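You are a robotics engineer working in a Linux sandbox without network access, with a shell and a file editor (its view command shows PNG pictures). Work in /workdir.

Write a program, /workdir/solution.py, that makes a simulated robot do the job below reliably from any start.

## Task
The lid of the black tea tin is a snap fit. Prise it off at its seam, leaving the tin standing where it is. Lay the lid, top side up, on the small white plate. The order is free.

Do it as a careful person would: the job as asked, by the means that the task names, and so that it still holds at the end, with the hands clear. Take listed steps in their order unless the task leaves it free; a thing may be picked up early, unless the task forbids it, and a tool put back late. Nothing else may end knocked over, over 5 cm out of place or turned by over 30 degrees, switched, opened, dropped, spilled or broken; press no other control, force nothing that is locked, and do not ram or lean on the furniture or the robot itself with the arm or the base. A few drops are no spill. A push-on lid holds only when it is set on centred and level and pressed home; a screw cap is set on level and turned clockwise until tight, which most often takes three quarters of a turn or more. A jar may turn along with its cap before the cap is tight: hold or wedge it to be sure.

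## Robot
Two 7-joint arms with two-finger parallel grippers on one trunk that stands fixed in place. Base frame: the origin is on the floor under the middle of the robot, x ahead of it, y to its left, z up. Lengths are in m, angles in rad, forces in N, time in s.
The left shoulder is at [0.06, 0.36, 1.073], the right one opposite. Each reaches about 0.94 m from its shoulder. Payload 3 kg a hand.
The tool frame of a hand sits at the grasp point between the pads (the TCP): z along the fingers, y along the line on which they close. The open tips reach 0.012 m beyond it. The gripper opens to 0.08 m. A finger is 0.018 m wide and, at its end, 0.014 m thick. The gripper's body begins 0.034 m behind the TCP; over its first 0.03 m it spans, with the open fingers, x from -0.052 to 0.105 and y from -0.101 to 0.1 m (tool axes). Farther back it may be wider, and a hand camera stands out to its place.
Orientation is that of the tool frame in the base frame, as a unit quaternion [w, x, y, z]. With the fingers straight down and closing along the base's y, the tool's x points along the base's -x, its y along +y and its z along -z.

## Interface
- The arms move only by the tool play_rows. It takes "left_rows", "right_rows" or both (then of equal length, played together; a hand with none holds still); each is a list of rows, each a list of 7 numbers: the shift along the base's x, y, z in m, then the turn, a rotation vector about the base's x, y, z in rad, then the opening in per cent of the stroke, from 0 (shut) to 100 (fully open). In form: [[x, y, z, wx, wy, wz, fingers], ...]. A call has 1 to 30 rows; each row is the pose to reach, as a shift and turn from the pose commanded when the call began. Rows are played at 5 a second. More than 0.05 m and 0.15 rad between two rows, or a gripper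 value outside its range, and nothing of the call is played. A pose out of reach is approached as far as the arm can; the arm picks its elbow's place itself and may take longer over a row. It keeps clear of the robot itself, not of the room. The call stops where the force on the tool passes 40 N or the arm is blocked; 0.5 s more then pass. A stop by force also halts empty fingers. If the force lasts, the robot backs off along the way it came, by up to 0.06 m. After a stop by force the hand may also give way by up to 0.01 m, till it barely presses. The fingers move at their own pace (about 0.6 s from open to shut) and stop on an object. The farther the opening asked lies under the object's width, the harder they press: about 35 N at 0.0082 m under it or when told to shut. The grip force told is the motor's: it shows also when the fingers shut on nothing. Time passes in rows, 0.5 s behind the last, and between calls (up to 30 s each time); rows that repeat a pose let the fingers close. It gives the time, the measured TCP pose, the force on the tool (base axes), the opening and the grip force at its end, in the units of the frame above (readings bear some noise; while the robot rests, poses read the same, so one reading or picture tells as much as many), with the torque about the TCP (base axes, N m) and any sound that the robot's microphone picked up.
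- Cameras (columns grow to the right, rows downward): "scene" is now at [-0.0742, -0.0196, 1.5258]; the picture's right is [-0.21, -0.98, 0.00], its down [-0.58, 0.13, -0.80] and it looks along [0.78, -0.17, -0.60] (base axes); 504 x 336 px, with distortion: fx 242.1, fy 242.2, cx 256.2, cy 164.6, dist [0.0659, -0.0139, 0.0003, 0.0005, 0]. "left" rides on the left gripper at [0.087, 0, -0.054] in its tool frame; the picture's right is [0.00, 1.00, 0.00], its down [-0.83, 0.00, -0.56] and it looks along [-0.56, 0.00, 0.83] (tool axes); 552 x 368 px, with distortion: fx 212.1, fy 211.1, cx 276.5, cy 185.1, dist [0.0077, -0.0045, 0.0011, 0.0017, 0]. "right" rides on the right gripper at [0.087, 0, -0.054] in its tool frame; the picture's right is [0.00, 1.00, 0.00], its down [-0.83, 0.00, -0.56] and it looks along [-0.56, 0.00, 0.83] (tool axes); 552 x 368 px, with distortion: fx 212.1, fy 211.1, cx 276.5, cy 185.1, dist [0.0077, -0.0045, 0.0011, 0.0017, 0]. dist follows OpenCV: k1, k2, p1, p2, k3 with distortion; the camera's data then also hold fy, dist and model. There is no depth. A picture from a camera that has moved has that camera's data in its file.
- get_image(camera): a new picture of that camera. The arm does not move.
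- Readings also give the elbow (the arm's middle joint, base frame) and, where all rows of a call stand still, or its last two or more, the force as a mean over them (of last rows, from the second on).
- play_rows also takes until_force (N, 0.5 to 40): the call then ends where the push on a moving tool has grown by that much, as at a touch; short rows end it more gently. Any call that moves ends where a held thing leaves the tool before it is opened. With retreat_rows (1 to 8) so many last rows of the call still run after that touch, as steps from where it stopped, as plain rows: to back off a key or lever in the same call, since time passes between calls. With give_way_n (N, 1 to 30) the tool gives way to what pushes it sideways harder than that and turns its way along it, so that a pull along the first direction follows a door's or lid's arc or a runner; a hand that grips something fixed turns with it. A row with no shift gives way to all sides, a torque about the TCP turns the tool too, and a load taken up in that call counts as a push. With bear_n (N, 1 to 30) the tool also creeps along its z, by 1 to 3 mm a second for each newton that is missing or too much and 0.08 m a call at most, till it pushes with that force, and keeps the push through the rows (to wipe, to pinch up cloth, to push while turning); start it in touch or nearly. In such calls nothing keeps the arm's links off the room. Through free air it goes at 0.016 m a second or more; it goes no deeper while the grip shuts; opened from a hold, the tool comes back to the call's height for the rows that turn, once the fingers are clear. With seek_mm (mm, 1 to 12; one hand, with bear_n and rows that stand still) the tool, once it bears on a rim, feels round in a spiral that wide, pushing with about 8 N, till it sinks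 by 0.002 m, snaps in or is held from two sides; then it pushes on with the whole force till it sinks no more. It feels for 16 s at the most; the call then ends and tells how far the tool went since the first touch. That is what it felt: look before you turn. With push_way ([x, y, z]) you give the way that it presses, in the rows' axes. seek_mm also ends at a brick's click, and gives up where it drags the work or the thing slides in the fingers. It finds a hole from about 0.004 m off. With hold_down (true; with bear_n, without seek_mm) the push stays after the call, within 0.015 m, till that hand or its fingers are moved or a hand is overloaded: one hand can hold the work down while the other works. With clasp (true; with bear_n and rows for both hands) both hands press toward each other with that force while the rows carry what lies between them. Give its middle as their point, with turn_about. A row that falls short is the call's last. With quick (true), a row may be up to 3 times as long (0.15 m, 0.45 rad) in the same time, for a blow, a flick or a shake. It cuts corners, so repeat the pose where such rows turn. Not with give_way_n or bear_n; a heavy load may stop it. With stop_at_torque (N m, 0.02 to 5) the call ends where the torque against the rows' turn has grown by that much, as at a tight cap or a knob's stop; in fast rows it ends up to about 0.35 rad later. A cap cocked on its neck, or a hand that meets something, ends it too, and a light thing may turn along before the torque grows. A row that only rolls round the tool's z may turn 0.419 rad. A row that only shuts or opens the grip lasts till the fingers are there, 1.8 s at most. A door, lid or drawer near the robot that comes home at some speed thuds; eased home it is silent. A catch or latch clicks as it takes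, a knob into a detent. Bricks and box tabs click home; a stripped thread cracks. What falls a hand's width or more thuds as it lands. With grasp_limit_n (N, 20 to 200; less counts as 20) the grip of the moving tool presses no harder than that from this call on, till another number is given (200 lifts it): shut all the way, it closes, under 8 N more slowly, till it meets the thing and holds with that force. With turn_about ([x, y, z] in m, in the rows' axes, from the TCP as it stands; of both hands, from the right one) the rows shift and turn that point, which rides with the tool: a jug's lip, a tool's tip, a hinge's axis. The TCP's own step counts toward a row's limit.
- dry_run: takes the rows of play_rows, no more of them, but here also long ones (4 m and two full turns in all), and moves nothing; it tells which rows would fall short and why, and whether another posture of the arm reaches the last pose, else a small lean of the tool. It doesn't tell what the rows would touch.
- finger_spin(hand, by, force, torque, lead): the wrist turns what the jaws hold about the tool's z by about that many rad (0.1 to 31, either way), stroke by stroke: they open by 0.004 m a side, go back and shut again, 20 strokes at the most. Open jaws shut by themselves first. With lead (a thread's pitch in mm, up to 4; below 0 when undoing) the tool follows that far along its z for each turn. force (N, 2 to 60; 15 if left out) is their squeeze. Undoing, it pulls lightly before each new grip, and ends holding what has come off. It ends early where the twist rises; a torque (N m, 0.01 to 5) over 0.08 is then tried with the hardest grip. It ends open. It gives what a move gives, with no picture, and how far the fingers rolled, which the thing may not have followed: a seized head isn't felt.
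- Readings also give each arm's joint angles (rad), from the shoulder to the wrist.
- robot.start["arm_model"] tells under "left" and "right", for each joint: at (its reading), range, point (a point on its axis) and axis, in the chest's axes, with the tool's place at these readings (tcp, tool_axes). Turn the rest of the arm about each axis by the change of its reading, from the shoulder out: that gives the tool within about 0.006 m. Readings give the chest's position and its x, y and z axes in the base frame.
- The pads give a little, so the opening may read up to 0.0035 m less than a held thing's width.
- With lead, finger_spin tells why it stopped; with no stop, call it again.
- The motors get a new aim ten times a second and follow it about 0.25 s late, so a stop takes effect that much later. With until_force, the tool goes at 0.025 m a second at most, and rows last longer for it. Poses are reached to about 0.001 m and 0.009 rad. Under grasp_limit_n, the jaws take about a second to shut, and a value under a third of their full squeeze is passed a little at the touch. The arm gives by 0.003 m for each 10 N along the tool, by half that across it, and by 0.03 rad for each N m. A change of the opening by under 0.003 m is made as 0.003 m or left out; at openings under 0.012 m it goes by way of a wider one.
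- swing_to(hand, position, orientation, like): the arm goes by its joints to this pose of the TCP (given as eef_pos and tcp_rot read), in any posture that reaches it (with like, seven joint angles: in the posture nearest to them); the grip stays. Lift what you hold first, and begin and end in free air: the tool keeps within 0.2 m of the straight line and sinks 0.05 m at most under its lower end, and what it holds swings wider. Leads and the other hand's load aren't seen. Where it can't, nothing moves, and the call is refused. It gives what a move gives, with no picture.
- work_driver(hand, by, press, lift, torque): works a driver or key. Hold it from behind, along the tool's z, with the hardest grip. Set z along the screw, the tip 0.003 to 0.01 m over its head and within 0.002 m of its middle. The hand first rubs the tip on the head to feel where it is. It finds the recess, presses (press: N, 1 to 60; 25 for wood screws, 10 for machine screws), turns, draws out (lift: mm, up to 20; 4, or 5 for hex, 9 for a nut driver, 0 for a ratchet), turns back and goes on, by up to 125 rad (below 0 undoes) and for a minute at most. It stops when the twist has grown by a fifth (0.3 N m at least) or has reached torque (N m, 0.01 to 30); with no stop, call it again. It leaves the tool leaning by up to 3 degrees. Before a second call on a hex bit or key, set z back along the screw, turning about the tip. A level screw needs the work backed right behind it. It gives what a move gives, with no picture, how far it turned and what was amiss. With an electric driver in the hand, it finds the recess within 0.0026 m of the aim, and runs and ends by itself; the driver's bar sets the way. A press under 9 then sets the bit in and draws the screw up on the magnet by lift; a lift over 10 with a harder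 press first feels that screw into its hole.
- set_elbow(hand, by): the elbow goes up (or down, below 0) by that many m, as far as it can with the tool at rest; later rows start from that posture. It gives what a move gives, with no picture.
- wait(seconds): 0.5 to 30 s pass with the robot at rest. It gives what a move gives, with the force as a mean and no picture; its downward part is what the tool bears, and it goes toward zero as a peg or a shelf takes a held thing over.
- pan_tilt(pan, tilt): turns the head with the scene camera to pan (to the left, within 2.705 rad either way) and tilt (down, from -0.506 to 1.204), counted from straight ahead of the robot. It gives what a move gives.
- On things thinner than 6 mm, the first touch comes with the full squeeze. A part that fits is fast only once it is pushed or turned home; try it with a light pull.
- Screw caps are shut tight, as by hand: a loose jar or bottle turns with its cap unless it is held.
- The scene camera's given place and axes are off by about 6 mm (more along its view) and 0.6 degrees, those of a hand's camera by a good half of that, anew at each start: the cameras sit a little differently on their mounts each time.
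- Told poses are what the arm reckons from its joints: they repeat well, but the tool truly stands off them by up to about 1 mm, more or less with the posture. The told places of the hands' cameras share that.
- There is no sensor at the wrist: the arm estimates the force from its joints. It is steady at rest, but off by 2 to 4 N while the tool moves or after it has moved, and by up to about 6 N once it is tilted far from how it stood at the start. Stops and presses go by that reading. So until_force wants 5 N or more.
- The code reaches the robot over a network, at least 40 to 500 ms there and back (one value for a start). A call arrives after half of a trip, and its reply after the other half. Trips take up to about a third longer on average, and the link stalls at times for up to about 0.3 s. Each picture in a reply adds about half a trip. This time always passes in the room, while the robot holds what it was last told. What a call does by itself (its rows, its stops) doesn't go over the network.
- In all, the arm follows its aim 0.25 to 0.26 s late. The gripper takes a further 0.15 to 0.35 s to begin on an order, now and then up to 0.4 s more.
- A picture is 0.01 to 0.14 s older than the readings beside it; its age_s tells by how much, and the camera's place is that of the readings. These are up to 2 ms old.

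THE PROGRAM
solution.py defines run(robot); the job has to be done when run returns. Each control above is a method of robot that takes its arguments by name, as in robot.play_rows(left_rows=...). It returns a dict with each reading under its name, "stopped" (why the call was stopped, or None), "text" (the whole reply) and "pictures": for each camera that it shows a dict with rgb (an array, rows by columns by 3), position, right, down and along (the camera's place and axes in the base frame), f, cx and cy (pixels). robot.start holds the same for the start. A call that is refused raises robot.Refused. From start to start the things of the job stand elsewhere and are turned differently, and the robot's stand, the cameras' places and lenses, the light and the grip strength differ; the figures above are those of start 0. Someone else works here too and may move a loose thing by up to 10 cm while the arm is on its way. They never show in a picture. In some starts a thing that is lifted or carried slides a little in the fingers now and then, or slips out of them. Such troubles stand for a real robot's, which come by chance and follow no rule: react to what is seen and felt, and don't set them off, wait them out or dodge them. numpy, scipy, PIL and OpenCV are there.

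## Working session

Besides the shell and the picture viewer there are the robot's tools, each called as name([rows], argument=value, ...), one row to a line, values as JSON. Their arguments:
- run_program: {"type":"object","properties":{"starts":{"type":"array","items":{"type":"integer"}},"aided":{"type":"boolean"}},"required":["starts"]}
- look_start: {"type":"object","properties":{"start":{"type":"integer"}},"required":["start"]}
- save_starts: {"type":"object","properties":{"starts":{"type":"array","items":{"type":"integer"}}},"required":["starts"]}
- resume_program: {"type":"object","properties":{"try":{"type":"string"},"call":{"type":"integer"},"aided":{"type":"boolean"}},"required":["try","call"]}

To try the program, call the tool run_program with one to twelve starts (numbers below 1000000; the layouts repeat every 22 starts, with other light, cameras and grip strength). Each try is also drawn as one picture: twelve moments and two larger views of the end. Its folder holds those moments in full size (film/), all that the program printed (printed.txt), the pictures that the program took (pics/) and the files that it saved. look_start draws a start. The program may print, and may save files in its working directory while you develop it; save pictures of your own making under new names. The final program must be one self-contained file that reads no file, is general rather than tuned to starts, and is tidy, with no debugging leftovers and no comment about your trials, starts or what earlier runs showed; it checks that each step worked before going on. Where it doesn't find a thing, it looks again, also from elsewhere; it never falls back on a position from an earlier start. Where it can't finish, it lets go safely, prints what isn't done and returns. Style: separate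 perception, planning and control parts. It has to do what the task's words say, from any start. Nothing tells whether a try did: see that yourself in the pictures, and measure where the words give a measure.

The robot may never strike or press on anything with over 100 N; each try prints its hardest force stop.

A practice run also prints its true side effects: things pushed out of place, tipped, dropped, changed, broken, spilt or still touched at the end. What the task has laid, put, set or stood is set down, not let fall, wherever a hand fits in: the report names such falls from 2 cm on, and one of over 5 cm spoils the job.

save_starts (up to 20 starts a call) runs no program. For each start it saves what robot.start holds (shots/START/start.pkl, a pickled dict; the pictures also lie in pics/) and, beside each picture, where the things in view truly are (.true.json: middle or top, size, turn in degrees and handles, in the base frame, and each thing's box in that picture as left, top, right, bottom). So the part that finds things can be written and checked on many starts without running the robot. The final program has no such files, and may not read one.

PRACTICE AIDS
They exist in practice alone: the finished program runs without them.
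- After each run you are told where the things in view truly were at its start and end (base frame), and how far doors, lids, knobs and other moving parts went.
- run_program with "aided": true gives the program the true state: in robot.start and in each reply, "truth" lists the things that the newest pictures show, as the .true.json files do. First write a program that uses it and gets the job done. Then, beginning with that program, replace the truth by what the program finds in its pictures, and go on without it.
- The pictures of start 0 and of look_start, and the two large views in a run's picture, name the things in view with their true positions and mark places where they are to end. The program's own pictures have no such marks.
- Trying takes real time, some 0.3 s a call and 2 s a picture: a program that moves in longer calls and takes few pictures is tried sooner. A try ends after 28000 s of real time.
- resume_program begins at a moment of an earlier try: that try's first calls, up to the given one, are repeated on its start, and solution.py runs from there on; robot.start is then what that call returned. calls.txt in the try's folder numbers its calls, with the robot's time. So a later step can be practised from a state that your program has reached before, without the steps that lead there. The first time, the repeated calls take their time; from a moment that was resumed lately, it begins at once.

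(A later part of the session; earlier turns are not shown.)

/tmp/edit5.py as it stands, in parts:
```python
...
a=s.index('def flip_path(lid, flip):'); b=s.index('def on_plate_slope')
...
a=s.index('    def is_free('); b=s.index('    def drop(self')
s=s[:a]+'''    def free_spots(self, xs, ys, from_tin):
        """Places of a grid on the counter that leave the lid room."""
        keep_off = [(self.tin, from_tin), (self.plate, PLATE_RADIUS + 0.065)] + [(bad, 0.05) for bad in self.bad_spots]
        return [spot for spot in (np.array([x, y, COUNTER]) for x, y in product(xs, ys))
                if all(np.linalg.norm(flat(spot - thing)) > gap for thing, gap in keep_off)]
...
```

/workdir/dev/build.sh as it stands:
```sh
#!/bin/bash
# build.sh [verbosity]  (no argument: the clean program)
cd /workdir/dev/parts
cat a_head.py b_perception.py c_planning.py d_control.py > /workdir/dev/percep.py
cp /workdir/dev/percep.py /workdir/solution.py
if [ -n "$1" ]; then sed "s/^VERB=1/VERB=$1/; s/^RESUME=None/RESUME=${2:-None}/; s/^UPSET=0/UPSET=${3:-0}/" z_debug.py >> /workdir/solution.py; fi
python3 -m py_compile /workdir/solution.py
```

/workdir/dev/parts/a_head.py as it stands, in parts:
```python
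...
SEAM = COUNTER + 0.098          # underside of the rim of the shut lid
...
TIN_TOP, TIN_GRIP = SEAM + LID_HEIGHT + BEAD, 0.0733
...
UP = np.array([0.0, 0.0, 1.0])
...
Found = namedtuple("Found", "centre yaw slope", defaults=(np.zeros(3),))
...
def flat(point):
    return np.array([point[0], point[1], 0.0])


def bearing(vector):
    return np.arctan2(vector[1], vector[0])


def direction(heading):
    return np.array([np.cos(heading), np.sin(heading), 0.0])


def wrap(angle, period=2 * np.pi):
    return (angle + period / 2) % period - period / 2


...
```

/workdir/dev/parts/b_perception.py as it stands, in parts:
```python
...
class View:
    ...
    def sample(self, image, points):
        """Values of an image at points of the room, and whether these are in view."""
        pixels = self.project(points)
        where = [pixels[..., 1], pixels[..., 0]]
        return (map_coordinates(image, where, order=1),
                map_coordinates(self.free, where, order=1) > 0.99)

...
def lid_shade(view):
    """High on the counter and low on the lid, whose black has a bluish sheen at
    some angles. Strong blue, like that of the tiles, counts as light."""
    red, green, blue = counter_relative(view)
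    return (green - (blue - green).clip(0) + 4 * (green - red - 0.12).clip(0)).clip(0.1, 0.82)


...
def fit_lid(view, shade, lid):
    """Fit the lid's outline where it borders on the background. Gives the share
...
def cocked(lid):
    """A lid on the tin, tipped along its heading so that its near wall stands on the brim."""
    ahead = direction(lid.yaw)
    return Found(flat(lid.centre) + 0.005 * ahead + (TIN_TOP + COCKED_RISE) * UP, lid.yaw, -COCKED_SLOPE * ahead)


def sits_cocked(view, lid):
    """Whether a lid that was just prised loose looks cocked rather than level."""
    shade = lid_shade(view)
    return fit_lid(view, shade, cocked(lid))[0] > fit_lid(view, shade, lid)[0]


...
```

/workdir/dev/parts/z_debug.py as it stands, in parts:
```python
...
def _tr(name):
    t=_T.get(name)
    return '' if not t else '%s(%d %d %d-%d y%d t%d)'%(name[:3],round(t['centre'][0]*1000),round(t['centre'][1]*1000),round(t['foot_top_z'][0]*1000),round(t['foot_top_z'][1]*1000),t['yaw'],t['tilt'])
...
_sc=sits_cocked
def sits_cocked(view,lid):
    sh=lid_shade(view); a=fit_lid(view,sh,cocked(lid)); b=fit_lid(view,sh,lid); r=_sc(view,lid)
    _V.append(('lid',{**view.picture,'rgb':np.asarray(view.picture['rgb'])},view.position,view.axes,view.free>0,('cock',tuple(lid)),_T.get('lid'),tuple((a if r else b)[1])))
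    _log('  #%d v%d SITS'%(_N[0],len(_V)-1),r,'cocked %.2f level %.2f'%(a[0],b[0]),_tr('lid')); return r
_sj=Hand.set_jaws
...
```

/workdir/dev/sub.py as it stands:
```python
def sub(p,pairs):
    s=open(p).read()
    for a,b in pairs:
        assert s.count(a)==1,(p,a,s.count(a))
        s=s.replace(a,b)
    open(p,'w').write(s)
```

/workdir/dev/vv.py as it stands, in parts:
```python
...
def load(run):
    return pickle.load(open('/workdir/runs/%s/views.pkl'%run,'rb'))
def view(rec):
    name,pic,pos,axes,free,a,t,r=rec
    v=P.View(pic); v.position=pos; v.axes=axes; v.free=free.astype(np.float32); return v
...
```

View /workdir/pics/cock.png

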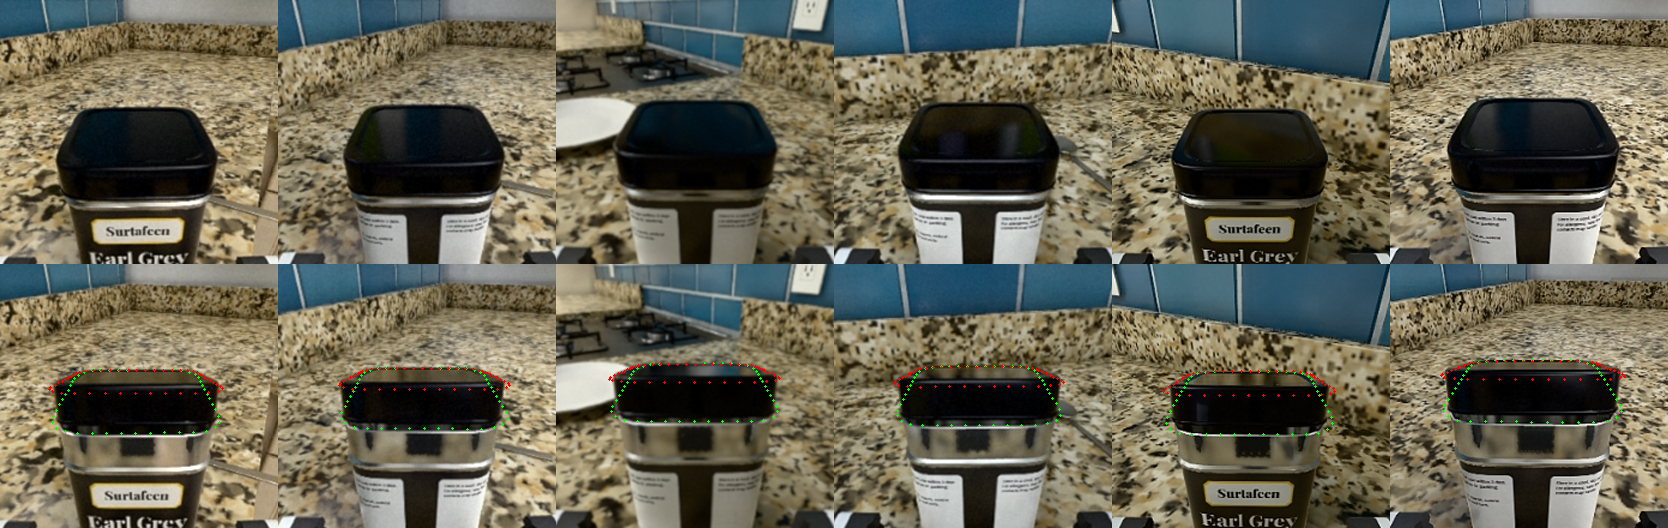

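```bash
cd /workdir && cat dev/vv.py | head -30; dev/build.sh 2; ls runs/049_start*/views.pkl | wc -l
```

```text
import sys,pickle,numpy as np,cv2
sys.path.insert(0,'/workdir/dev')
import percep as P
def load(run):
    return pickle.load(open('/workdir/runs/%s/views.pkl'%run,'rb'))
def view(rec):
    name,pic,pos,axes,free,a,t,r=rec
    v=P.View(pic); v.position=pos; v.axes=axes; v.free=free.astype(np.float32); return v
def draw(rec):
    name,pic,pos,axes,free,a,t,r=rec
    v=view(rec); im=np.ascontiguousarray(pic['rgb'][...,::-1]).astype(np.uint8).copy()
    im[~free]=im[~free]//2+np.array([0,0,60],np.uint8)
    im=cv2.resize(im,None,fx=2,fy=2,interpolation=cv2.INTER_CUBIC)
    def pts(p,c):
        for u in v.project(p): cv2.circle(im,(int(u[0]*2+1),int(u[1]*2+1)),1,c,-1)
    if name=='lid':
        if t: pts(P.lid_outline(P.Found(np.array([*t['centre'][:2],t['foot_top_z'][1]]),np.radians(t['yaw'])))[0][::2],(0,255,0))
        if r: pts(P.lid_outline(P.Found(*r))[0][1::2],(0,0,255))
    else:
        ring=np.array([P.direction(a) for a in np.arange(0,6.28,.1)])*P.PLATE_RADIUS
        if t: pts(np.array([*t['centre'][:2],P.PLATE_RIM])+ring[::2],(0,255,0))
        if r: pts(r[0]+ring[1::2],(0,0,255))
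    return im
if __name__=='__main__':
    ims=[]
    for spec in sys.argv[1:]:
        run,idx=spec.split(':'); V=load(run)
        for i in idx.split(','):
            im=draw(V[int(i)]); im=cv2.resize(im,(828,552),interpolation=cv2.INTER_AREA); cv2.putText(im,'%s v%s %s'%(run,i,V[int(i)][0]),(5,18),0,.6,(0,255,255),2); ims.append(im)
    if len(ims)%2 and len(ims)>1: ims.append(ims[0]*0)
12
```

```bash
cd /workdir && cat > dev/t28.py <<'E'
import sys,glob,pickle; sys.path.insert(0,'/workdir/dev')
import numpy as np, cv2, percep as P
from vv import load, view
from itertools import product
def share(v,lid):
    ahead,across=P.direction(lid.yaw),P.direction(lid.yaw+np.pi/2)
    neck=np.array([P.flat(lid.centre)-P.TIN_GRIP/2*ahead+a*across+(P.SEAM+h)*P.UP for a,h in product(np.linspace(-.03,.03,31),(.006,.008,.010))])
    sh,seen=v.sample(P.lid_shade(v),neck)
    return (sh>.3).mean(),(sh>.2).mean(),np.mean(sh),seen.mean()
for s in (22,28,33,35,38,47):
    V=load('070_start%d'%s); lid=P.Found(*V[5][5][1])
    print(s,np.round(share(view(V[4]),lid),2),np.round(share(view(V[5]),lid),2))
for d in sorted(glob.glob('runs/0[45]*_start*/views.pkl')):
    run=d.split('/')[1]
    if run[:3] not in('041','049','050','051'): continue
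    V=load(run)
    if len(V)<5 or V[4][7] is None or V[4][0]!='lid': continue
    v=view(V[4]); lid=P.Found(*V[4][7]); h=P.bearing(v.axes[:,2]); lid=lid._replace(yaw=h+P.wrap(lid.yaw-h,np.pi/2))
    print(run,np.round(share(v,lid),2),end='; ')
E
OMP_NUM_THREADS=1 python3 dev/t28.py
```

```text
22 [0.  0.  0.1 1. ] [0.85 0.87 0.62 1.  ]
28 [0.  0.  0.1 1. ] [0.75 0.76 0.62 1.  ]
33 [0.  0.  0.1 1. ] [0.77 0.77 0.59 1.  ]
35 [0.  0.  0.1 1. ] [0.77 0.91 0.62 1.  ]
38 [0.   0.01 0.1  1.  ] [0.8  0.86 0.57 1.  ]
47 [0.  0.  0.1 1. ] [0.75 0.81 0.61 1.  ]
041_start20 [0.  0.  0.1 1. ]; 041_start24 [0.  0.  0.1 1. ]; 041_start25 [0.  0.  0.1 1. ]; 041_start27 [0.   0.01 0.1  1.  ]; 041_start28 [0.  0.  0.1 1. ]; 041_start29 [0.  0.  0.1 1. ]; 041_start30 [0.  0.  0.1 1. ]; 041_start31 [0.  0.  0.1 1. ]; 041_start32 [0.   0.01 0.1  1.  ]; 041_start33 [0.  0.  0.1 1. ]; 041_start34 [0.  0.  0.1 1. ]; 041_start35 [0.  0.  0.1 1. ]; 049_start36 [0.  0.  0.1 1. ]; 049_start37 [0.  0.  0.1 1. ]; 049_start38 [0.   0.01 0.1  1.  ]; 049_start39 [0.  0.  0.1 1. ]; 049_start40 [0.  0.  0.1 1. ]; 049_start41 [0.  0.  0.1 1. ]; 049_start42 [0.  0.  0.1 1. ]; 049_start43 [0.   0.   0.11 1.  ]; 049_start44 [0.  0.  0.1 1. ]; 049_start45 [0.   0.   0.11 1.  ]; 049_start46 [0.   0.01 0.11 1.  ]; 049_start47 [0.  0.  0.1 1. ]; 050_start49 [0.18 0.82 0.28 1.  ]; 050_start50 [0.02 0.08 0.13 1.  ]; 050_start52 [1.   1.   0.74 1.  ]; 050_start55 [0.09 0.39 0.19 1.  ]; 051_start49 [0.17 0.78 0.27 1.  ]; 051_start50 [0.03 0.09 0.13 1.  ]; 051_start55 [0.22 0.47 0.22 1.  ]; 
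```

```bash
cd /workdir && python3 - <<'E'
import sys; sys.path.insert(0,'dev')
from sub import sub
sub('dev/parts/b_perception.py',[('''    """Whether a lid that was just prised loose looks cocked rather than level."""
    shade = lid_shade(view)
    return fit_lid(view, shade, cocked(lid))[0] > fit_lid(view, shade, lid)[0]
''','''    """Whether, seen from the front, the tin's bright neck shows where a level lid's black wall would be."""
    face = flat(lid.centre) - TIN_GRIP / 2 * direction(lid.yaw) + SEAM * UP
    neck = [face + aside * direction(lid.yaw + np.pi / 2) + height * UP
            for aside, height in product(np.linspace(-0.03, 0.03, 31), (0.006, 0.008, 0.010))]
    shade, seen = view.sample(lid_shade(view), np.array(neck))
    return (seen & (shade > 0.3)).mean() > 0.4
''')])
sub('dev/parts/z_debug.py',[("sh=lid_shade(view); a=fit_lid(view,sh,cocked(lid)); b=fit_lid(view,sh,lid); r=_sc(view,lid)","r=_sc(view,lid)"),("tuple((a if r else b)[1])))","tuple(lid)))"),("r,'cocked %.2f level %.2f'%(a[0],b[0]),_tr('lid'))","r,_tr('lid'))")])
E
dev/build.sh 2; OMP_NUM_THREADS=1 python3 - <<'E'
import sys; sys.path.insert(0,'/workdir/dev')
import numpy as np
from vv import load
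for r in('050_start49','050_start52','051_start55','049_start40'):
    V=load(r); print(r,V[4][0],np.round(V[4][2],3),np.round(V[4][3][:,2],2))
E
```

```text
050_start49 lid [ 0.47  -0.121  1.272] [ 0.56 -0.   -0.83]
050_start52 lid [ 0.41  -0.141  1.269] [ 0.56 -0.   -0.83]
051_start55 lid [ 0.463 -0.128  1.275] [ 0.56 -0.   -0.83]
049_start40 lid [ 0.667 -0.114  1.055] [ 0.83 -0.04 -0.56]
```

run_program(starts=[24,25,30,31,34,38,39,42,43,46,22,37], aided=true)

```text
start 24: the program ran to its end; ended at 1047 s after 442 calls; force stops 0; side effects: tea tin/cap was dropped, not set down; picture: runs/071_start24/film.png
truly, at the start (base frame, m): tea tin middle [0.711, -0.149, 0.946], turned -57.0 degrees; lid middle [0.711, -0.149, 0.997], turned -57.0 degrees; side plate middle [0.719, 0.056, 0.9], turned -20.0 degrees; gas range oven dial middle [0.555, 0.398, 0.803], turned to 0.0 degrees (shut 0.0, open 260.0); table spoon middle [0.736, -0.402, 0.895], turned -90.0 degrees
truly, at the end (base frame, m): tea tin middle [0.71, -0.149, 0.946], turned -57.0 degrees; lid middle [0.76, -0.71, 0.899], turned 97.0 degrees; side plate middle [0.719, 0.056, 0.9], turned -20.0 degrees
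truly, parts that move: gas range oven dial turns from 0 (shut) to 260 (open) degrees: 0 at the start, 0 to 0 on the way, 0 at the end; pot cabinet drawer slides from 0 (shut) to 390 (open) mm: 0 at the start, 0 to 0 on the way, 0 at the end; gas range front right knob turns from 0 (shut) to 160 (open) degrees: 0 at the start, 0 to 0 on the way, 0 at the end
Not done: the lid is not laid on the plate; the lid was not felt where it was seen.
troubles 10

start 25: the program ran to its end; ended at 133 s after 74 calls; force stops 0; side effects: none; picture: runs/071_start25/film.png
truly, at the start (base frame, m): tea tin middle [0.737, -0.021, 0.946], turned 20.0 degrees; lid middle [0.737, -0.021, 0.997], turned 20.0 degrees; side plate middle [0.969, 0.244, 0.9], turned -52.0 degrees; table spoon middle [0.802, -0.226, 0.895], turned -90.0 degrees
truly, at the end (base frame, m): tea tin middle [0.738, -0.021, 0.946], turned 20.0 degrees; lid middle [0.969, 0.242, 0.905], turned -7.0 degrees; side plate middle [0.969, 0.244, 0.9], turned -52.0 degrees
truly, parts that move: pot cabinet drawer slides from 0 (shut) to 390 (open) mm: 0 at the start, 0 to 0 on the way, 0 at the end
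troubles 0

start 30: the program ran to its end; ended at 148 s after 75 calls; force stops 0; side effects: none; picture: runs/071_start30/film.png
truly, at the start (base frame, m): tea tin middle [0.817, -0.173, 0.946], turned -123.0 degrees; lid middle [0.817, -0.173, 0.997], turned -123.0 degrees; side plate middle [0.944, 0.137, 0.9], turned -72.0 degrees; table spoon middle [0.802, -0.304, 0.895], turned -90.0 degrees
truly, at the end (base frame, m): tea tin middle [0.817, -0.173, 0.946], turned -123.0 degrees; lid middle [0.95, 0.136, 0.905], turned -104.0 degrees; side plate middle [0.944, 0.137, 0.9], turned -72.0 degrees
truly, parts that move: pot cabinet drawer slides from 0 (shut) to 390 (open) mm: 0 at the start, 0 to 0 on the way, 0 at the end
troubles 0

start 31: the program ran to its end; ended at 109 s after 69 calls; force stops 0; side effects: none; picture: runs/071_start31/film.png
truly, at the start (base frame, m): tea tin middle [0.667, 0.093, 0.946], turned -136.0 degrees; lid middle [0.667, 0.093, 0.997], turned -136.0 degrees; side plate middle [0.954, 0.226, 0.9], turned -79.0 degrees; table spoon middle [0.852, -0.103, 0.895], turned -90.0 degrees
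truly, at the end (base frame, m): tea tin middle [0.667, 0.093, 0.946], turned -136.0 degrees; lid middle [0.952, 0.227, 0.905], turned 172.0 degrees; side plate middle [0.954, 0.226, 0.9], turned -79.0 degrees
truly, parts that move: pot cabinet drawer slides from 0 (shut) to 390 (open) mm: 0 at the start, 0 to 0 on the way, 0 at the end; gas range oven dial turns from 0 (shut) to 260 (open) degrees: 0 at the start, 0 to 0 on the way, 0 at the end
troubles 0

start 34: the program ran to its end; ended at 171 s after 73 calls; force stops 0; side effects: none; picture: runs/071_start34/film.png
truly, at the start (base frame, m): tea tin middle [0.677, -0.078, 0.946], turned 36.0 degrees; lid middle [0.677, -0.078, 0.997], turned 36.0 degrees; side plate middle [0.948, 0.119, 0.9], turned -134.0 degrees
truly, at the end (base frame, m): tea tin middle [0.677, -0.077, 0.946], turned 36.0 degrees; lid middle [0.949, 0.115, 0.905], turned -16.0 degrees; side plate middle [0.948, 0.119, 0.9], turned -134.0 degrees
truly, parts that move: pot cabinet drawer slides from 0 (shut) to 390 (open) mm: 0 at the start, 0 to 0 on the way, 0 at the end
troubles 0

start 38: the program ran to its end; ended at 219 s after 100 calls; force stops 0; side effects: none; picture: runs/071_start38/film.png
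truly, at the start (base frame, m): tea tin middle [0.961, -0.273, 0.946], turned -53.0 degrees; lid middle [0.961, -0.273, 0.997], turned -53.0 degrees; side plate middle [0.845, 0.181, 0.9], turned 107.0 degrees
truly, at the end (base frame, m): tea tin middle [0.96, -0.274, 0.946], turned -54.0 degrees; lid middle [0.844, 0.182, 0.905], turned -13.0 degrees; side plate middle [0.845, 0.181, 0.9], turned 107.0 degrees
truly, parts that move: pot cabinet drawer slides from 0 (shut) to 390 (open) mm: 0 at the start, 0 to 0 on the way, 0 at the end
troubles 0

start 39: the program ran to its end; ended at 348 s after 159 calls; force stops 0; side effects: none; picture: runs/071_start39/film.png
truly, at the start (base frame, m): tea tin middle [0.624, -0.212, 0.946], turned 108.0 degrees; lid middle [0.624, -0.212, 0.997], turned 108.0 degrees; side plate middle [0.832, -0.054, 0.9], turned -32.0 degrees
truly, at the end (base frame, m): tea tin middle [0.625, -0.211, 0.946], turned 107.0 degrees; lid middle [0.829, -0.054, 0.905], turned 112.0 degrees; side plate middle [0.832, -0.054, 0.9], turned -32.0 degrees
truly, parts that move: pot cabinet drawer slides from 0 (shut) to 390 (open) mm: 0 at the start, 0 to 0 on the way, 0 at the end
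troubles 1

start 42: the program ran to its end; ended at 732 s after 346 calls; force stops 0; side effects: tea tin/cap was dropped, not set down; picture: runs/071_start42/film.png
truly, at the start (base frame, m): tea tin middle [0.805, -0.29, 0.946], turned 20.0 degrees; lid middle [0.805, -0.29, 0.997], turned 20.0 degrees; side plate middle [0.937, 0.215, 0.9], turned 50.0 degrees; table spoon middle [0.802, -0.405, 0.895], turned -90.0 degrees
truly, at the end (base frame, m): tea tin middle [0.804, -0.29, 0.946], turned 21.0 degrees; lid middle [0.799, -0.23, 0.931], turned -19.0 degrees; side plate middle [0.937, 0.215, 0.9], turned 50.0 degrees
truly, parts that move: pot cabinet drawer slides from 0 (shut) to 390 (open) mm: 0 at the start, 0 to 0 on the way, 0 at the end
Not done: the lid is not laid on the plate; the lid was not felt where it was seen.
troubles 7

start 43: the program ran to its end; ended at 119 s after 71 calls; force stops 0; side effects: none; picture: runs/071_start43/film.png
truly, at the start (base frame, m): tea tin middle [0.752, -0.17, 0.946], turned 172.0 degrees; lid middle [0.752, -0.17, 0.997], turned 172.0 degrees; side plate middle [0.954, -0.128, 0.9], turned -139.0 degrees
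truly, at the end (base frame, m): tea tin middle [0.751, -0.17, 0.946], turned 172.0 degrees; lid middle [0.926, -0.134, 0.908], turned -166.0 degrees; side plate middle [0.954, -0.128, 0.9], turned -139.0 degrees
truly, parts that move: pot cabinet drawer slides from 0 (shut) to 390 (open) mm: 0 at the start, 0 to 0 on the way, 0 at the end
troubles 0

start 46: the program ran to its end; ended at 295 s after 141 calls; force stops 0; side effects: none; picture: runs/071_start46/film.png
truly, at the start (base frame, m): tea tin middle [0.711, -0.149, 0.946], turned -57.0 degrees; lid middle [0.711, -0.149, 0.997], turned -57.0 degrees; side plate middle [0.719, 0.056, 0.9], turned -20.0 degrees; table spoon middle [0.736, -0.402, 0.895], turned -90.0 degrees
truly, at the end (base frame, m): tea tin middle [0.712, -0.149, 0.946], turned -59.0 degrees; lid middle [0.718, 0.055, 0.905], turned -25.0 degrees; side plate middle [0.719, 0.056, 0.9], turned -20.0 degrees
truly, parts that move: pot cabinet drawer slides from 0 (shut) to 390 (open) mm: 0 at the start, 0 to 0 on the way, 0 at the end; gas range oven dial turns from 0 (shut) to 260 (open) degrees: 0 at the start, 0 to 0 on the way, 0 at the end
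troubles 2

start 22: the program ran to its end; ended at 276 s after 133 calls; force stops 0; side effects: none; picture: runs/071_start22/film.png
truly, at the start (base frame, m): tea tin middle [0.652, -0.298, 0.946], turned -154.0 degrees; lid middle [0.652, -0.298, 0.997], turned -154.0 degrees; side plate middle [0.728, 0.013, 0.9], turned 58.0 degrees; table spoon middle [0.64, -0.402, 0.895], turned -90.0 degrees
truly, at the end (base frame, m): tea tin middle [0.652, -0.298, 0.946], turned -154.0 degrees; lid middle [0.72, 0.008, 0.905], turned -99.0 degrees; side plate middle [0.728, 0.013, 0.9], turned 58.0 degrees
truly, parts that move: pot cabinet drawer slides from 0 (shut) to 390 (open) mm: 0 at the start, 0 to 0 on the way, 0 at the end; gas range oven dial turns from 0 (shut) to 260 (open) degrees: 0 at the start, 0 to 0 on the way, 0 at the end
troubles 1

start 37: the program ran to its end; ended at 194 s after 102 calls; force stops 0; side effects: none; picture: runs/071_start37/film.png
truly, at the start (base frame, m): tea tin middle [0.804, -0.251, 0.946], turned 137.0 degrees; lid middle [0.804, -0.251, 0.997], turned 137.0 degrees; side plate middle [0.932, 0.117, 0.9], turned -53.0 degrees; table spoon middle [0.89, -0.352, 0.895], turned -90.0 degrees
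truly, at the end (base frame, m): tea tin middle [0.804, -0.252, 0.946], turned 138.0 degrees; lid middle [0.925, 0.116, 0.905], turned 164.0 degrees; side plate middle [0.932, 0.117, 0.9], turned -53.0 degrees
truly, parts that move: pot cabinet drawer slides from 0 (shut) to 390 (open) mm: 0 at the start, 0 to 0 on the way, 0 at the end
troubles 0
```

```bash
cd /workdir && grep -v "find \|settle" runs/071_start24/log.txt | cut -c1-190 | head -70; echo ======; grep -v "find \|settle" runs/071_start42/log.txt | cut -c1-190 | head -60
```

```text
  #1 PLATE play_rows sid(719 56 890-910 y-20 t0) lid(711 -149 988-1006 y-57 t0)
#8 stage prise left heading -59 pitch -0 side_up top t17 lid(711 -149 988-1006 y-57 t0)
  #18 jaws 0 left o73.3 g32 z0.9778 ez-0.4 ey0.4>-0.1 Fz-0.8 lid(711 -149 988-1006 y-57 t0)
  #20 t39 play_rows ['heard: pop'] lid(711 -149 988-1007 y-57 t1)
  #24 jaws 95 left o76.2 g0 z0.9814 ez-0.3 ey-0.1>-0.1 Fz-1.5 lid(711 -149 989-1010 y-57 t2)
  #27 jaws 100 left o80.0 g0 z0.9781 ez-0.6 ey-0.4>-0.4 Fz1.2 lid(710 -149 989-1007 y-56 t0)
  #31 v5 SITS False lid(710 -149 989-1007 y-56 t0)
#39 stage carry right heading -58 pitch 80 side_up top t74 lid(710 -149 989-1007 y-56 t0)
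  #52 jaws 92 right o77.1 g18 z1.0190 ez0.1 ey0.4>0.2 Fz3.0 lid(710 -149 989-1007 y-56 t0)
  #53 jaws 100 right o80.0 g0 z1.0189 ez-0.0 ey0.2>0.2 Fz3.0 lid(710 -149 989-1007 y-56 t0)
  #55 jaws 92 right o77.1 g19 z1.0168 ez0.4 ey0.1>0.0 Fz4.2 lid(710 -149 989-1008 y-56 t0)
  #56 jaws 0 right o76.8 g31 z1.0168 ez0.4 ey0.0>0.0 Fz4.0 lid(710 -149 989-1008 y-56 t0)
  #58 t106 play_rows ['stopped in row 7 (right hand): the held thing left the tool; the commanded pose is now the measured one'] lid(690 -11 894-952 y72 t159)
  #58 !! Trouble ('the right hand did not get where it should (stopped in row 7 (right hand): the held thing left the tool; the commanded pose is now the measured one)
  #59 jaws 100 right o80.0 g0 z1.0439 ez-0.3 ey0.0>0.2 Fz0.1 lid(693 -10 895-935 y78 t166)
  #61 jaws 100 right o80.0 g0 z1.2001 ez0.1 ey0.3>0.3 Fz-0.2 lid(693 -10 895-935 y78 t166)
#68 stage nudge right heading -4 pitch 38 side_up None t127 lid(693 -10 895-935 y78 t166)
  #70 jaws 0 right o0.0 g25 z1.2002 ez0.2 ey0.1>0.4 Fz2.6 lid(693 -10 895-935 y78 t166)
  #76 jaws 100 right o80.0 g0 z1.2001 ez0.1 ey0.3>0.3 Fz2.5 lid(707 25 896-920 y76 t176)
#82 stage nudge right heading -31 pitch 46 side_up None t165 lid(707 25 896-920 y76 t176)
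  #85 jaws 0 right o0.0 g25 z1.1999 ez-0.1 ey0.3>0.3 Fz1.4 lid(707 25 896-920 y76 t176)
  #91 jaws 100 right o80.0 g0 z1.1996 ez-0.4 ey0.4>0.3 Fz3.1 lid(718 54 896-914 y74 t180)
#97 stage feel left heading -25 pitch 80 side_up None t205 lid(718 54 896-914 y74 t180)
  #99 jaws 0 left o0.0 g22 z1.2000 ez0.0 ey0.2>0.2 Fz-1.0 lid(718 54 896-914 y74 t180)
  #102 t226 play_rows ['stopped in row 27 (left hand): the force on the tool changed by as much as was asked; the commanded pose now l'] lid(718 54 896-914 y74 t180)
  #102 touch True tipz 0.8997 F [-1.6  2.8  0.9] lid(718 54 896-914 y74 t180)
  #105 jaws 100 left o80.0 g0 z1.1999 ez-0.1 ey0.4>0.5 Fz0.8 lid(718 54 896-914 y74 t180)
#111 stage carry right heading -17 pitch 80 side_up inside t244 lid(718 54 896-914 y74 t180)
  #116 jaws 30 right o23.7 g0 z1.0145 ez-0.0 ey-0.4>-0.4 Fz1.4 lid(718 54 896-914 y74 t180)
  #119 touch False tipz 0.9012 F [-0.9 -0.3  4.1] lid(718 54 896-914 y74 t180)
  #120 jaws 0 right o2.6 g32 z0.9148 ez0.3 ey-0.6>-0.6 Fz4.2 lid(718 54 896-914 y74 t180)
  #122 t277 play_rows ['stopped in row 8 (right hand): the held thing left the tool; the commanded pose is now the measured one'] lid(776 -334 890-909 y91 t180)
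  #122 !! Trouble ('the right hand did not get where it should (stopped in row 8 (right hand): the held thing left the tool; the commanded pose is now the measured one)
  #123 jaws 50 right o40.0 g0 z0.9427 ez0.1 ey0.0>0.0 Fz-0.3 lid(776 -334 890-908 y91 t180)
  #126 jaws 100 right o80.0 g0 z1.2002 ez0.2 ey0.3>0.3 Fz-0.6 lid(776 -334 890-908 y91 t180)
#133 stage feel right heading 2 pitch 80 side_up None t301 lid(776 -334 890-908 y91 t180)
  #135 jaws 0 right o0.0 g25 z1.1997 ez-0.3 ey0.1>0.1 Fz0.7 lid(776 -334 890-908 y91 t180)
  #138 t322 play_rows ['stopped in row 30 (right hand): the force on the tool changed by as much as was asked; the commanded pose now '] lid(776 -334 890-908 y91 t180)
  #138 touch True tipz 0.8917 F [-2.   0.1  3.8] lid(776 -334 890-908 y91 t180)
  #141 jaws 100 right o80.0 g0 z1.1999 ez-0.1 ey-0.2>-0.1 Fz0.4 lid(776 -334 890-908 y91 t180)
#148 stage flip right heading 92 pitch 70 side_up inside t345 lid(776 -334 890-908 y91 t180)
  #152 jaws 30 right o24.0 g0 z1.0094 ez-0.1 ey0.1>0.1 Fz0.0 lid(776 -334 890-908 y91 t180)
  #155 touch False tipz 0.9008 F [-3.1  0.4  2.9] lid(776 -334 890-908 y91 t180)
  #156 jaws 0 right o2.6 g32 z0.9095 ez0.0 ey0.2>0.2 Fz3.0 lid(776 -334 890-909 y91 t179)
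  #158 t374 play_rows ['stopped in row 16 (right hand): the held thing left the tool; the commanded pose is now the measured one'] lid(834 -301 890-908 y-144 t180)
  #158 !! Trouble ('the right hand did not get where it should (stopped in row 16 (right hand): the held thing left the tool; the commanded pose is now the measured one
  #158 followed z0.9503 o0.0 F [-3.4 -1.1  3.1] lid(834 -301 890-908 y-144 t180) sid(719 56 890-910 y-20 t0)
  #159 jaws 50 right o40.0 g0 z0.9504 ez0.1 ey0.0>-0.1 Fz3.1 lid(834 -301 890-908 y-144 t180)
  #162 jaws 100 right o80.0 g0 z1.1998 ez-0.2 ey-0.6>-0.5 Fz2.3 lid(834 -301 890-908 y-144 t180)
#169 stage feel right heading 4 pitch 80 side_up None t398 lid(834 -301 890-908 y-144 t180)
  #171 jaws 0 right o0.0 g25 z1.2000 ez0.0 ey0.0>0.0 Fz2.2 lid(834 -301 890-908 y-144 t180)
  #174 t419 play_rows ['stopped in row 30 (right hand): the force on the tool changed by as much as was asked; the commanded pose now '] lid(834 -301 890-908 y-144 t180)
  #174 touch True tipz 0.8917 F [-2.  -1.   2.8] lid(834 -301 890-908 y-144 t180)
  #177 jaws 100 right o80.0 g0 z1.1994 ez-0.6 ey-0.0>-0.1 Fz-0.7 lid(834 -301 890-908 y-144 t180)
#184 stage flip right heading 33 pitch 70 side_up inside t442 lid(834 -301 890-908 y-144 t180)
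  #188 jaws 30 right o24.3 g0 z1.0098 ez0.3 ey0.5>0.5 Fz0.2 lid(834 -301 890-908 y-144 t180)
  #193 touch False tipz 0.9009 F [-1.8 -1.6  0.2] lid(834 -301 890-908 y-144 t180)
  #194 jaws 0 right o2.6 g32 z0.9094 ez-0.1 ey0.3>0.3 Fz0.2 lid(834 -302 890-909 y-143 t179)
  #196 t476 play_rows ['the right forearm leant on something, up to 26 N', 'stops so far: 1', 'stopped in row 22 (right hand): the arm was blocked (forearm on something outside); the command
  #196 !! Trouble ('the right hand did not get where it should (stopped in row 22 (right hand): the arm was blocked (forearm on something outside); the commanded pose i
  #196 followed z0.9795 o2.6 F [-0.9 -0.5  2. ] lid(869 -457 929-1012 y138 t83) sid(719 56 890-910 y-20 t0)
  #197 t478 play_rows ['the right forearm leant on something, up to 45 N', 'hardest press of base, trunk or arm so far: 44 N', 'stops so far: 2', 'stopped in row 4 (right hand): the arm was 
  #197 touch True tipz 0.9698 F [-0.3 -0.9  2.8] lid(870 -454 930-1014 y142 t82)
  #198 t480 play_rows ['the right forearm leant on something, up to 16 N', 'hardest press of base, trunk or arm so far: 44 N', 'stops so far: 2'] lid(877 -439 889-1005 y-115 t100)
  #198 jaws 50 right o39.7 g0 z0.9811 ez0.2 ey0.0>-0.2 Fz2.6 lid(877 -439 889-1005 y-115 t100)
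  #199 t481 play_rows ['the right forearm leant on something, up to 12 N', 'hardest press of base, trunk or arm so far: 44 N', 'stops so far: 2'] lid(869 -450 928-1038 y-102 t101)
  #200 t484 play_rows ['hardest press of base, trunk or arm so far: 44 N', 'stops so far: 2'] lid(803 -389 1105-1220 y-110 t100)
  #201 t486 play_rows ['hardest press of base, trunk or arm so far: 44 N', 'stops so far: 2'] lid(788 -409 1105-1218 y-105 t101)
  #201 jaws 100 right o79.7 g0 z1.1978 ez-2.2 ey1.3>1.2 Fz2.5 lid(788 -409 1105-1218 y-105 t101)
  #202 t490 swing_to ['heard: thud', 'hardest press of base, trunk or arm so far: 44 N', 'stops so far: 2'] lid(760 -710 890-908 y97 t0)
======
  #1 PLATE play_rows sid(937 215 890-910 y50 t0) lid(805 -290 988-1006 y20 t0)
#8 stage prise right heading -70 pitch -0 side_up top t16 lid(805 -290 988-1006 y20 t0)
  #17 jaws 0 right o73.1 g43 z0.9777 ez-0.5 ey-0.1>0.0 Fz-2.3 lid(805 -290 988-1006 y20 t0)
  #20 t36 play_rows ['heard: pop'] lid(805 -290 989-1008 y20 t1)
  #24 jaws 95 right o76.3 g0 z0.9819 ez-0.2 ey0.0>-0.0 Fz-2.2 lid(805 -290 989-1010 y21 t2)
  #27 jaws 100 right o80.0 g0 z0.9792 ez0.1 ey-0.1>-0.1 Fz-0.7 lid(804 -290 989-1007 y22 t0)
  #31 v5 SITS False lid(804 -290 989-1007 y22 t0)
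#39 stage carry right heading 22 pitch 80 side_up top t70 lid(804 -290 989-1007 y22 t0)
  #52 jaws 92 right o77.0 g20 z1.0194 ez0.5 ey0.4>0.4 Fz0.6 lid(804 -290 989-1007 y22 t0)
  #53 jaws 100 right o80.0 g0 z1.0194 ez0.5 ey0.4>0.4 Fz0.5 lid(804 -290 989-1007 y22 t0)
  #55 jaws 92 right o77.0 g20 z1.0185 ez2.1 ey0.2>0.1 Fz3.5 lid(804 -290 989-1007 y22 t0)
  #56 jaws 0 right o76.7 g42 z1.0185 ez2.1 ey0.1>0.0 Fz3.7 lid(804 -290 989-1007 y22 t0)
  #58 t105 play_rows ['heard: thud', 'stopped in row 9 (right hand): the held thing left the tool; the commanded pose is now the measured one'] lid(788 -230 890-974 y28 t87)
  #58 !! Trouble ('the right hand did not get where it should (stopped in row 9 (right hand): the held thing left the tool; the commanded pose is now the measured one)
  #59 jaws 100 right o80.0 g0 z1.0445 ez-0.2 ey0.0>-0.2 Fz-0.9 lid(799 -230 890-972 y-19 t90)
  #61 jaws 100 right o80.0 g0 z1.2001 ez0.1 ey-0.1>-0.1 Fz-0.2 lid(799 -230 890-972 y-19 t90)
#98 stage feel right heading 5 pitch 80 side_up None t183 lid(799 -230 890-972 y-19 t90)
  #100 jaws 0 right o0.0 g33 z1.2001 ez0.1 ey-0.2>0.4 Fz-0.6 lid(799 -230 890-972 y-19 t90)
  #107 touch False tipz 0.9972 F [-0.9  0.4  0.7] lid(799 -230 890-972 y-19 t90)
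  #107 !! Trouble ('the lid was not felt where it was seen',)
  #110 jaws 100 right o79.8 g0 z1.1996 ez-0.4 ey0.0>-0.0 Fz-1.0 lid(799 -230 890-972 y-19 t90)
#147 stage feel right heading 5 pitch 80 side_up None t286 lid(799 -230 890-972 y-19 t90)
  #149 jaws 0 right o0.0 g33 z1.2000 ez0.0 ey0.2>0.1 Fz-0.4 lid(799 -230 890-972 y-19 t90)
  #153 touch False tipz 0.9975 F [0.4 0.1 0.2] lid(799 -230 890-972 y-19 t90)
  #153 !! Trouble ('the lid was not felt where it was seen',)
  #156 jaws 100 right o80.0 g0 z1.1997 ez-0.3 ey-0.3>-0.3 Fz-1.5 lid(799 -230 890-972 y-19 t90)
#193 stage feel right heading 5 pitch 80 side_up None t386 lid(799 -230 890-972 y-19 t90)
  #195 jaws 0 right o0.0 g33 z1.2001 ez0.1 ey-0.4>-0.3 Fz-1.4 lid(799 -230 890-972 y-19 t90)
  #199 touch False tipz 0.9978 F [0.8 0.2 0.6] lid(799 -230 890-972 y-19 t90)
  #199 !! Trouble ('the lid was not felt where it was seen',)
  #202 jaws 100 right o80.0 g0 z1.2003 ez0.3 ey0.2>0.2 Fz-1.4 lid(799 -230 890-972 y-19 t90)
#239 stage feel right heading 5 pitch 80 side_up None t487 lid(799 -230 890-972 y-19 t90)
  #241 jaws 0 right o0.0 g33 z1.2001 ez0.1 ey0.3>0.2 Fz-0.1 lid(799 -230 890-972 y-19 t90)
  #245 touch False tipz 0.9971 F [-0.3  0.9  1.2] lid(799 -230 890-972 y-19 t90)
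  #245 !! Trouble ('the lid was not felt where it was seen',)
  #248 jaws 100 right o79.7 g0 z1.2003 ez0.3 ey0.7>-0.2 Fz-0.8 lid(799 -230 890-972 y-19 t90)
#289 stage feel right heading 5 pitch 80 side_up None t598 lid(799 -230 890-972 y-19 t90)
  #291 jaws 0 right o0.0 g23 z1.1999 ez-0.1 ey-0.2>-0.1 Fz-0.2 lid(799 -230 890-972 y-19 t90)
  #296 touch False tipz 0.9980 F [0.3 0.4 0.6] lid(799 -230 890-972 y-19 t90)
  #296 !! Trouble ('the lid was not felt where it was seen',)
  #299 jaws 100 right o80.0 g0 z1.2005 ez0.5 ey0.0>-0.1 Fz-1.1 lid(799 -230 890-972 y-19 t90)
#336 stage feel right heading 5 pitch 80 side_up None t699 lid(799 -230 890-972 y-19 t90)
  #338 jaws 0 right o0.0 g33 z1.2003 ez0.3 ey0.1>0.1 Fz0.9 lid(799 -230 890-972 y-19 t90)
  #342 touch False tipz 0.9976 F [-0.1 -0.2  0.3] lid(799 -230 890-972 y-19 t90)
  #342 !! Trouble ('the lid was not felt where it was seen',)
  #345 jaws 100 right o80.0 g0 z1.2003 ez0.3 ey-0.3>-0.1 Fz0.7 lid(799 -230 890-972 y-19 t90)
end lid(799 -230 890-972 y-19 t90) tea(804 -290 890-1003 y21 t0)
```

View /workdir/runs/071_start24/film.png

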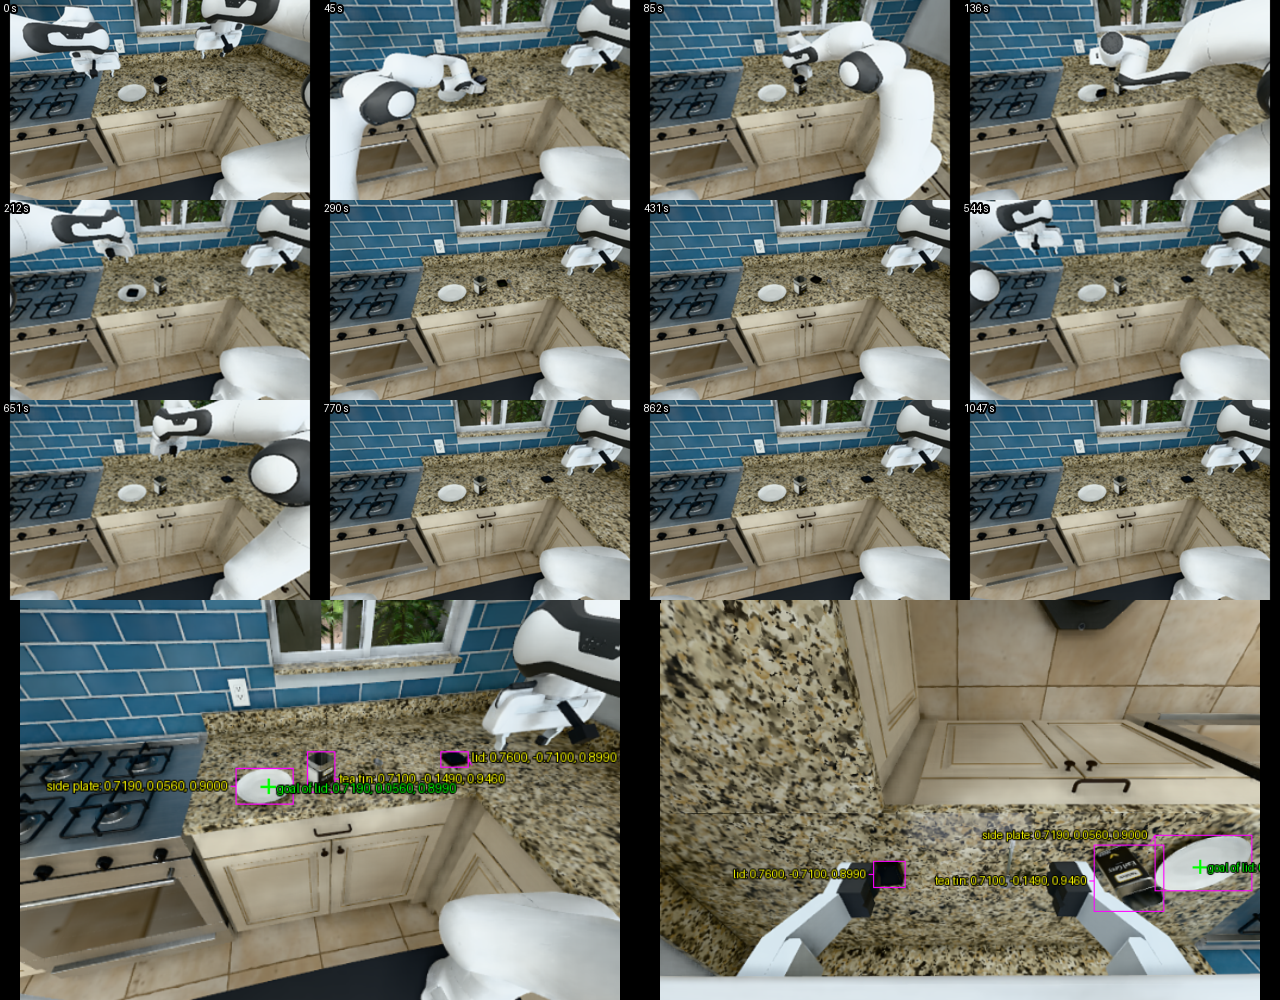

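View /workdir/runs/071_start42/film.png

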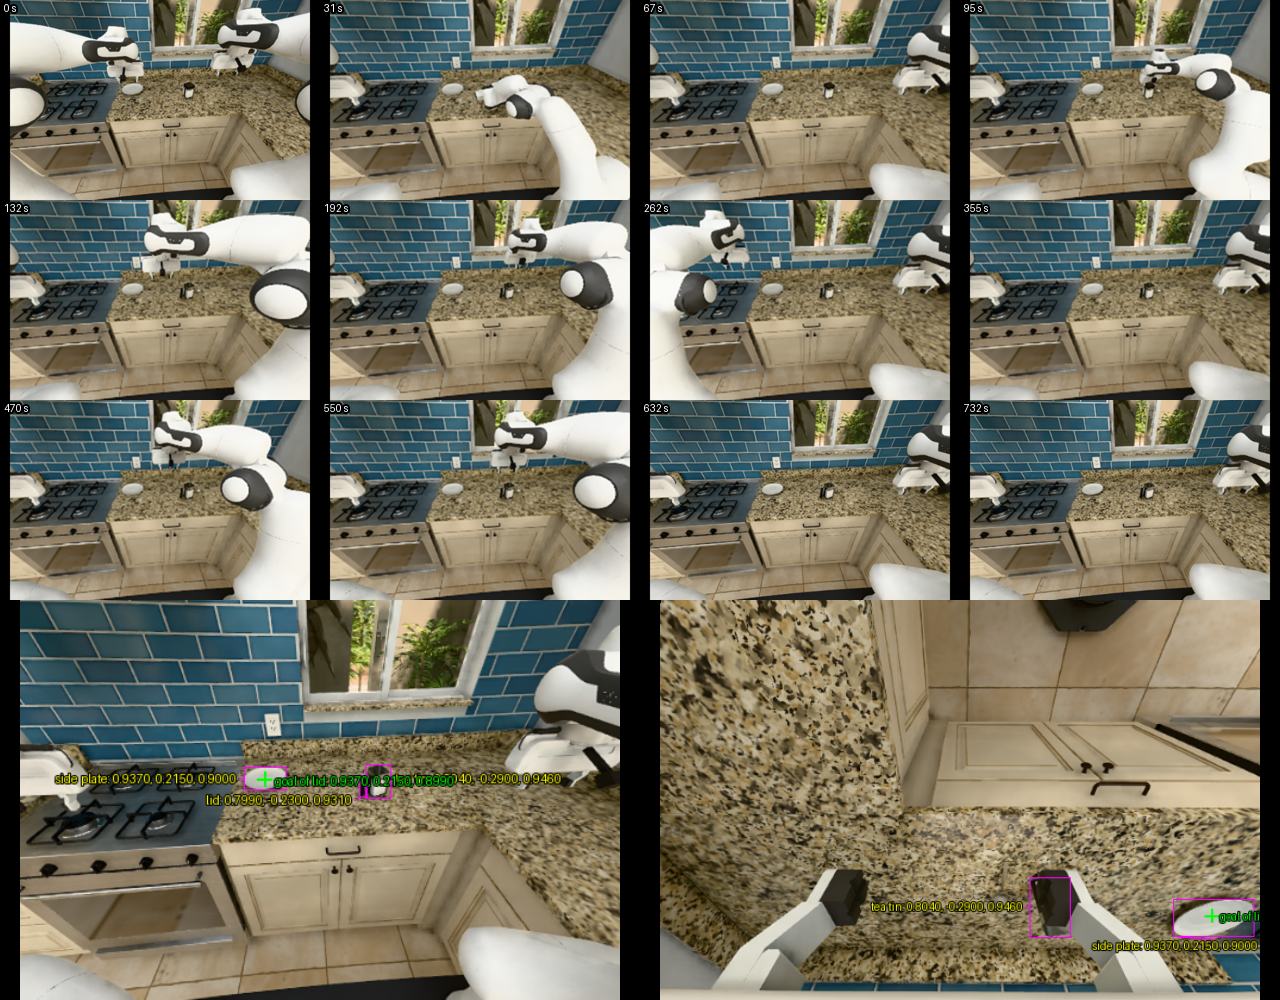

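```bash
cd /workdir; ls runs/071_start24 runs/071_start24/film | head -40; sed -n '184,203p' runs/071_start24/calls.txt | cut -c1-260; grep -n "!!\|stage" runs/071_start{39,46,22}/log.txt | cut -c1-200
```

```text
runs/071_start24:
calls.txt
film
film.png
log.txt
pics
printed.txt
solution.py
views.pkl

runs/071_start24/film:
00_0s.png
01_45s.png
02_85s.png
03_136s.png
04_212s.png
05_290s.png
06_431s.png
07_544s.png
08_651s.png
09_770s.png
10_862s.png
11_1047s.png
184 441.9 s get_image
185 447.8 s swing_to
186 450.9 s play_rows
187 451.2 s get_image
188 453.9 s play_rows
189 455.7 s play_rows
190 456.9 s play_rows
191 458.0 s play_rows
192 460.0 s play_rows
193 462.1 s play_rows
194 464.3 s play_rows
195 471.1 s play_rows
196 476.1 s play_rows
197 477.6 s play_rows
198 479.8 s play_rows
199 481.1 s play_rows
200 483.5 s play_rows
201 485.6 s play_rows
202 489.6 s swing_to
203 489.8 s get_image
runs/071_start39/log.txt:4:#7 stage prise left heading -71 pitch -0 side_up top t12 lid(624 -212 988-1006 y108 t0)
runs/071_start39/log.txt:17:#37 stage carry right heading 16 pitch 70 side_up top t59 lid(625 -211 989-1007 y106 t0)
runs/071_start39/log.txt:28:  #56 !! Trouble ('the right hand did not get where it should (stopped in row 17 (right hand): the held thing left the tool; the commanded pose is now the measured one
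runs/071_start39/log.txt:34:#65 stage nudge right heading 23 pitch 80 side_up None t109 lid(759 -116 888-947 y113 t25)
runs/071_start39/log.txt:40:#79 stage nudge right heading 14 pitch 80 side_up None t147 lid(720 -149 890-908 y107 t0)
runs/071_start39/log.txt:46:#93 stage feel left heading -95 pitch 46 side_up None t183 lid(720 -149 890-908 y107 t0)
runs/071_start39/log.txt:54:#108 stage slide right heading 17 pitch 80 side_up top t220 lid(720 -149 890-908 y107 t0)
runs/071_start39/log.txt:63:#126 stage carry right heading 16 pitch 70 side_up top t286 lid(811 -243 890-908 y105 t0)
runs/071_start46/log.txt:4:#8 stage prise left heading -57 pitch -0 side_up top t17 lid(711 -149 988-1006 y-57 t0)
runs/071_start46/log.txt:17:#38 stage carry right heading -59 pitch 80 side_up top t74 lid(712 -149 989-1007 y-58 t0)
runs/071_start46/log.txt:28:  #57 !! Trouble ('the right hand did not get where it should (stopped in row 26 (right hand): the held thing left the tool; the commanded pose is now the measured one
runs/071_start46/log.txt:34:#66 stage nudge left heading -90 pitch 38 side_up None t127 lid(717 22 896-922 y18 t5)
runs/071_start46/log.txt:38:  #71 !! Trouble ("the left hand did not get where it should (stopped in row 12 (left hand): the force on the tool changed by as much as was asked; the commanded pose 
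runs/071_start46/log.txt:43:#80 stage nudge left heading -90 pitch 38 side_up None t159 lid(718 22 896-922 y18 t5)
runs/071_start46/log.txt:51:#94 stage feel left heading -26 pitch 80 side_up None t194 lid(719 46 896-914 y18 t0)
runs/071_start46/log.txt:60:#108 stage carry left heading 18 pitch 80 side_up top t230 lid(719 46 896-914 y18 t0)
runs/071_start22/log.txt:4:#8 stage prise left heading -64 pitch -0 side_up top t16 lid(652 -298 988-1006 y-154 t0)
runs/071_start22/log.txt:17:#39 stage carry right heading -63 pitch 80 side_up top t69 lid(652 -298 989-1007 y-154 t0)
runs/071_start22/log.txt:28:  #58 !! Trouble ('the right hand did not get where it should (stopped in row 25 (right hand): the held thing left the tool; the commanded pose is now the measured one
runs/071_start22/log.txt:34:#68 stage nudge left heading -30 pitch 80 side_up None t125 lid(704 -88 888-941 y-94 t22)
runs/071_start22/log.txt:40:#84 stage feel left heading -38 pitch 80 side_up None t172 lid(684 -124 890-908 y-117 t0)
runs/071_start22/log.txt:48:#100 stage carry right heading 65 pitch 63 side_up top t216 lid(684 -124 890-908 y-117 t0)
```

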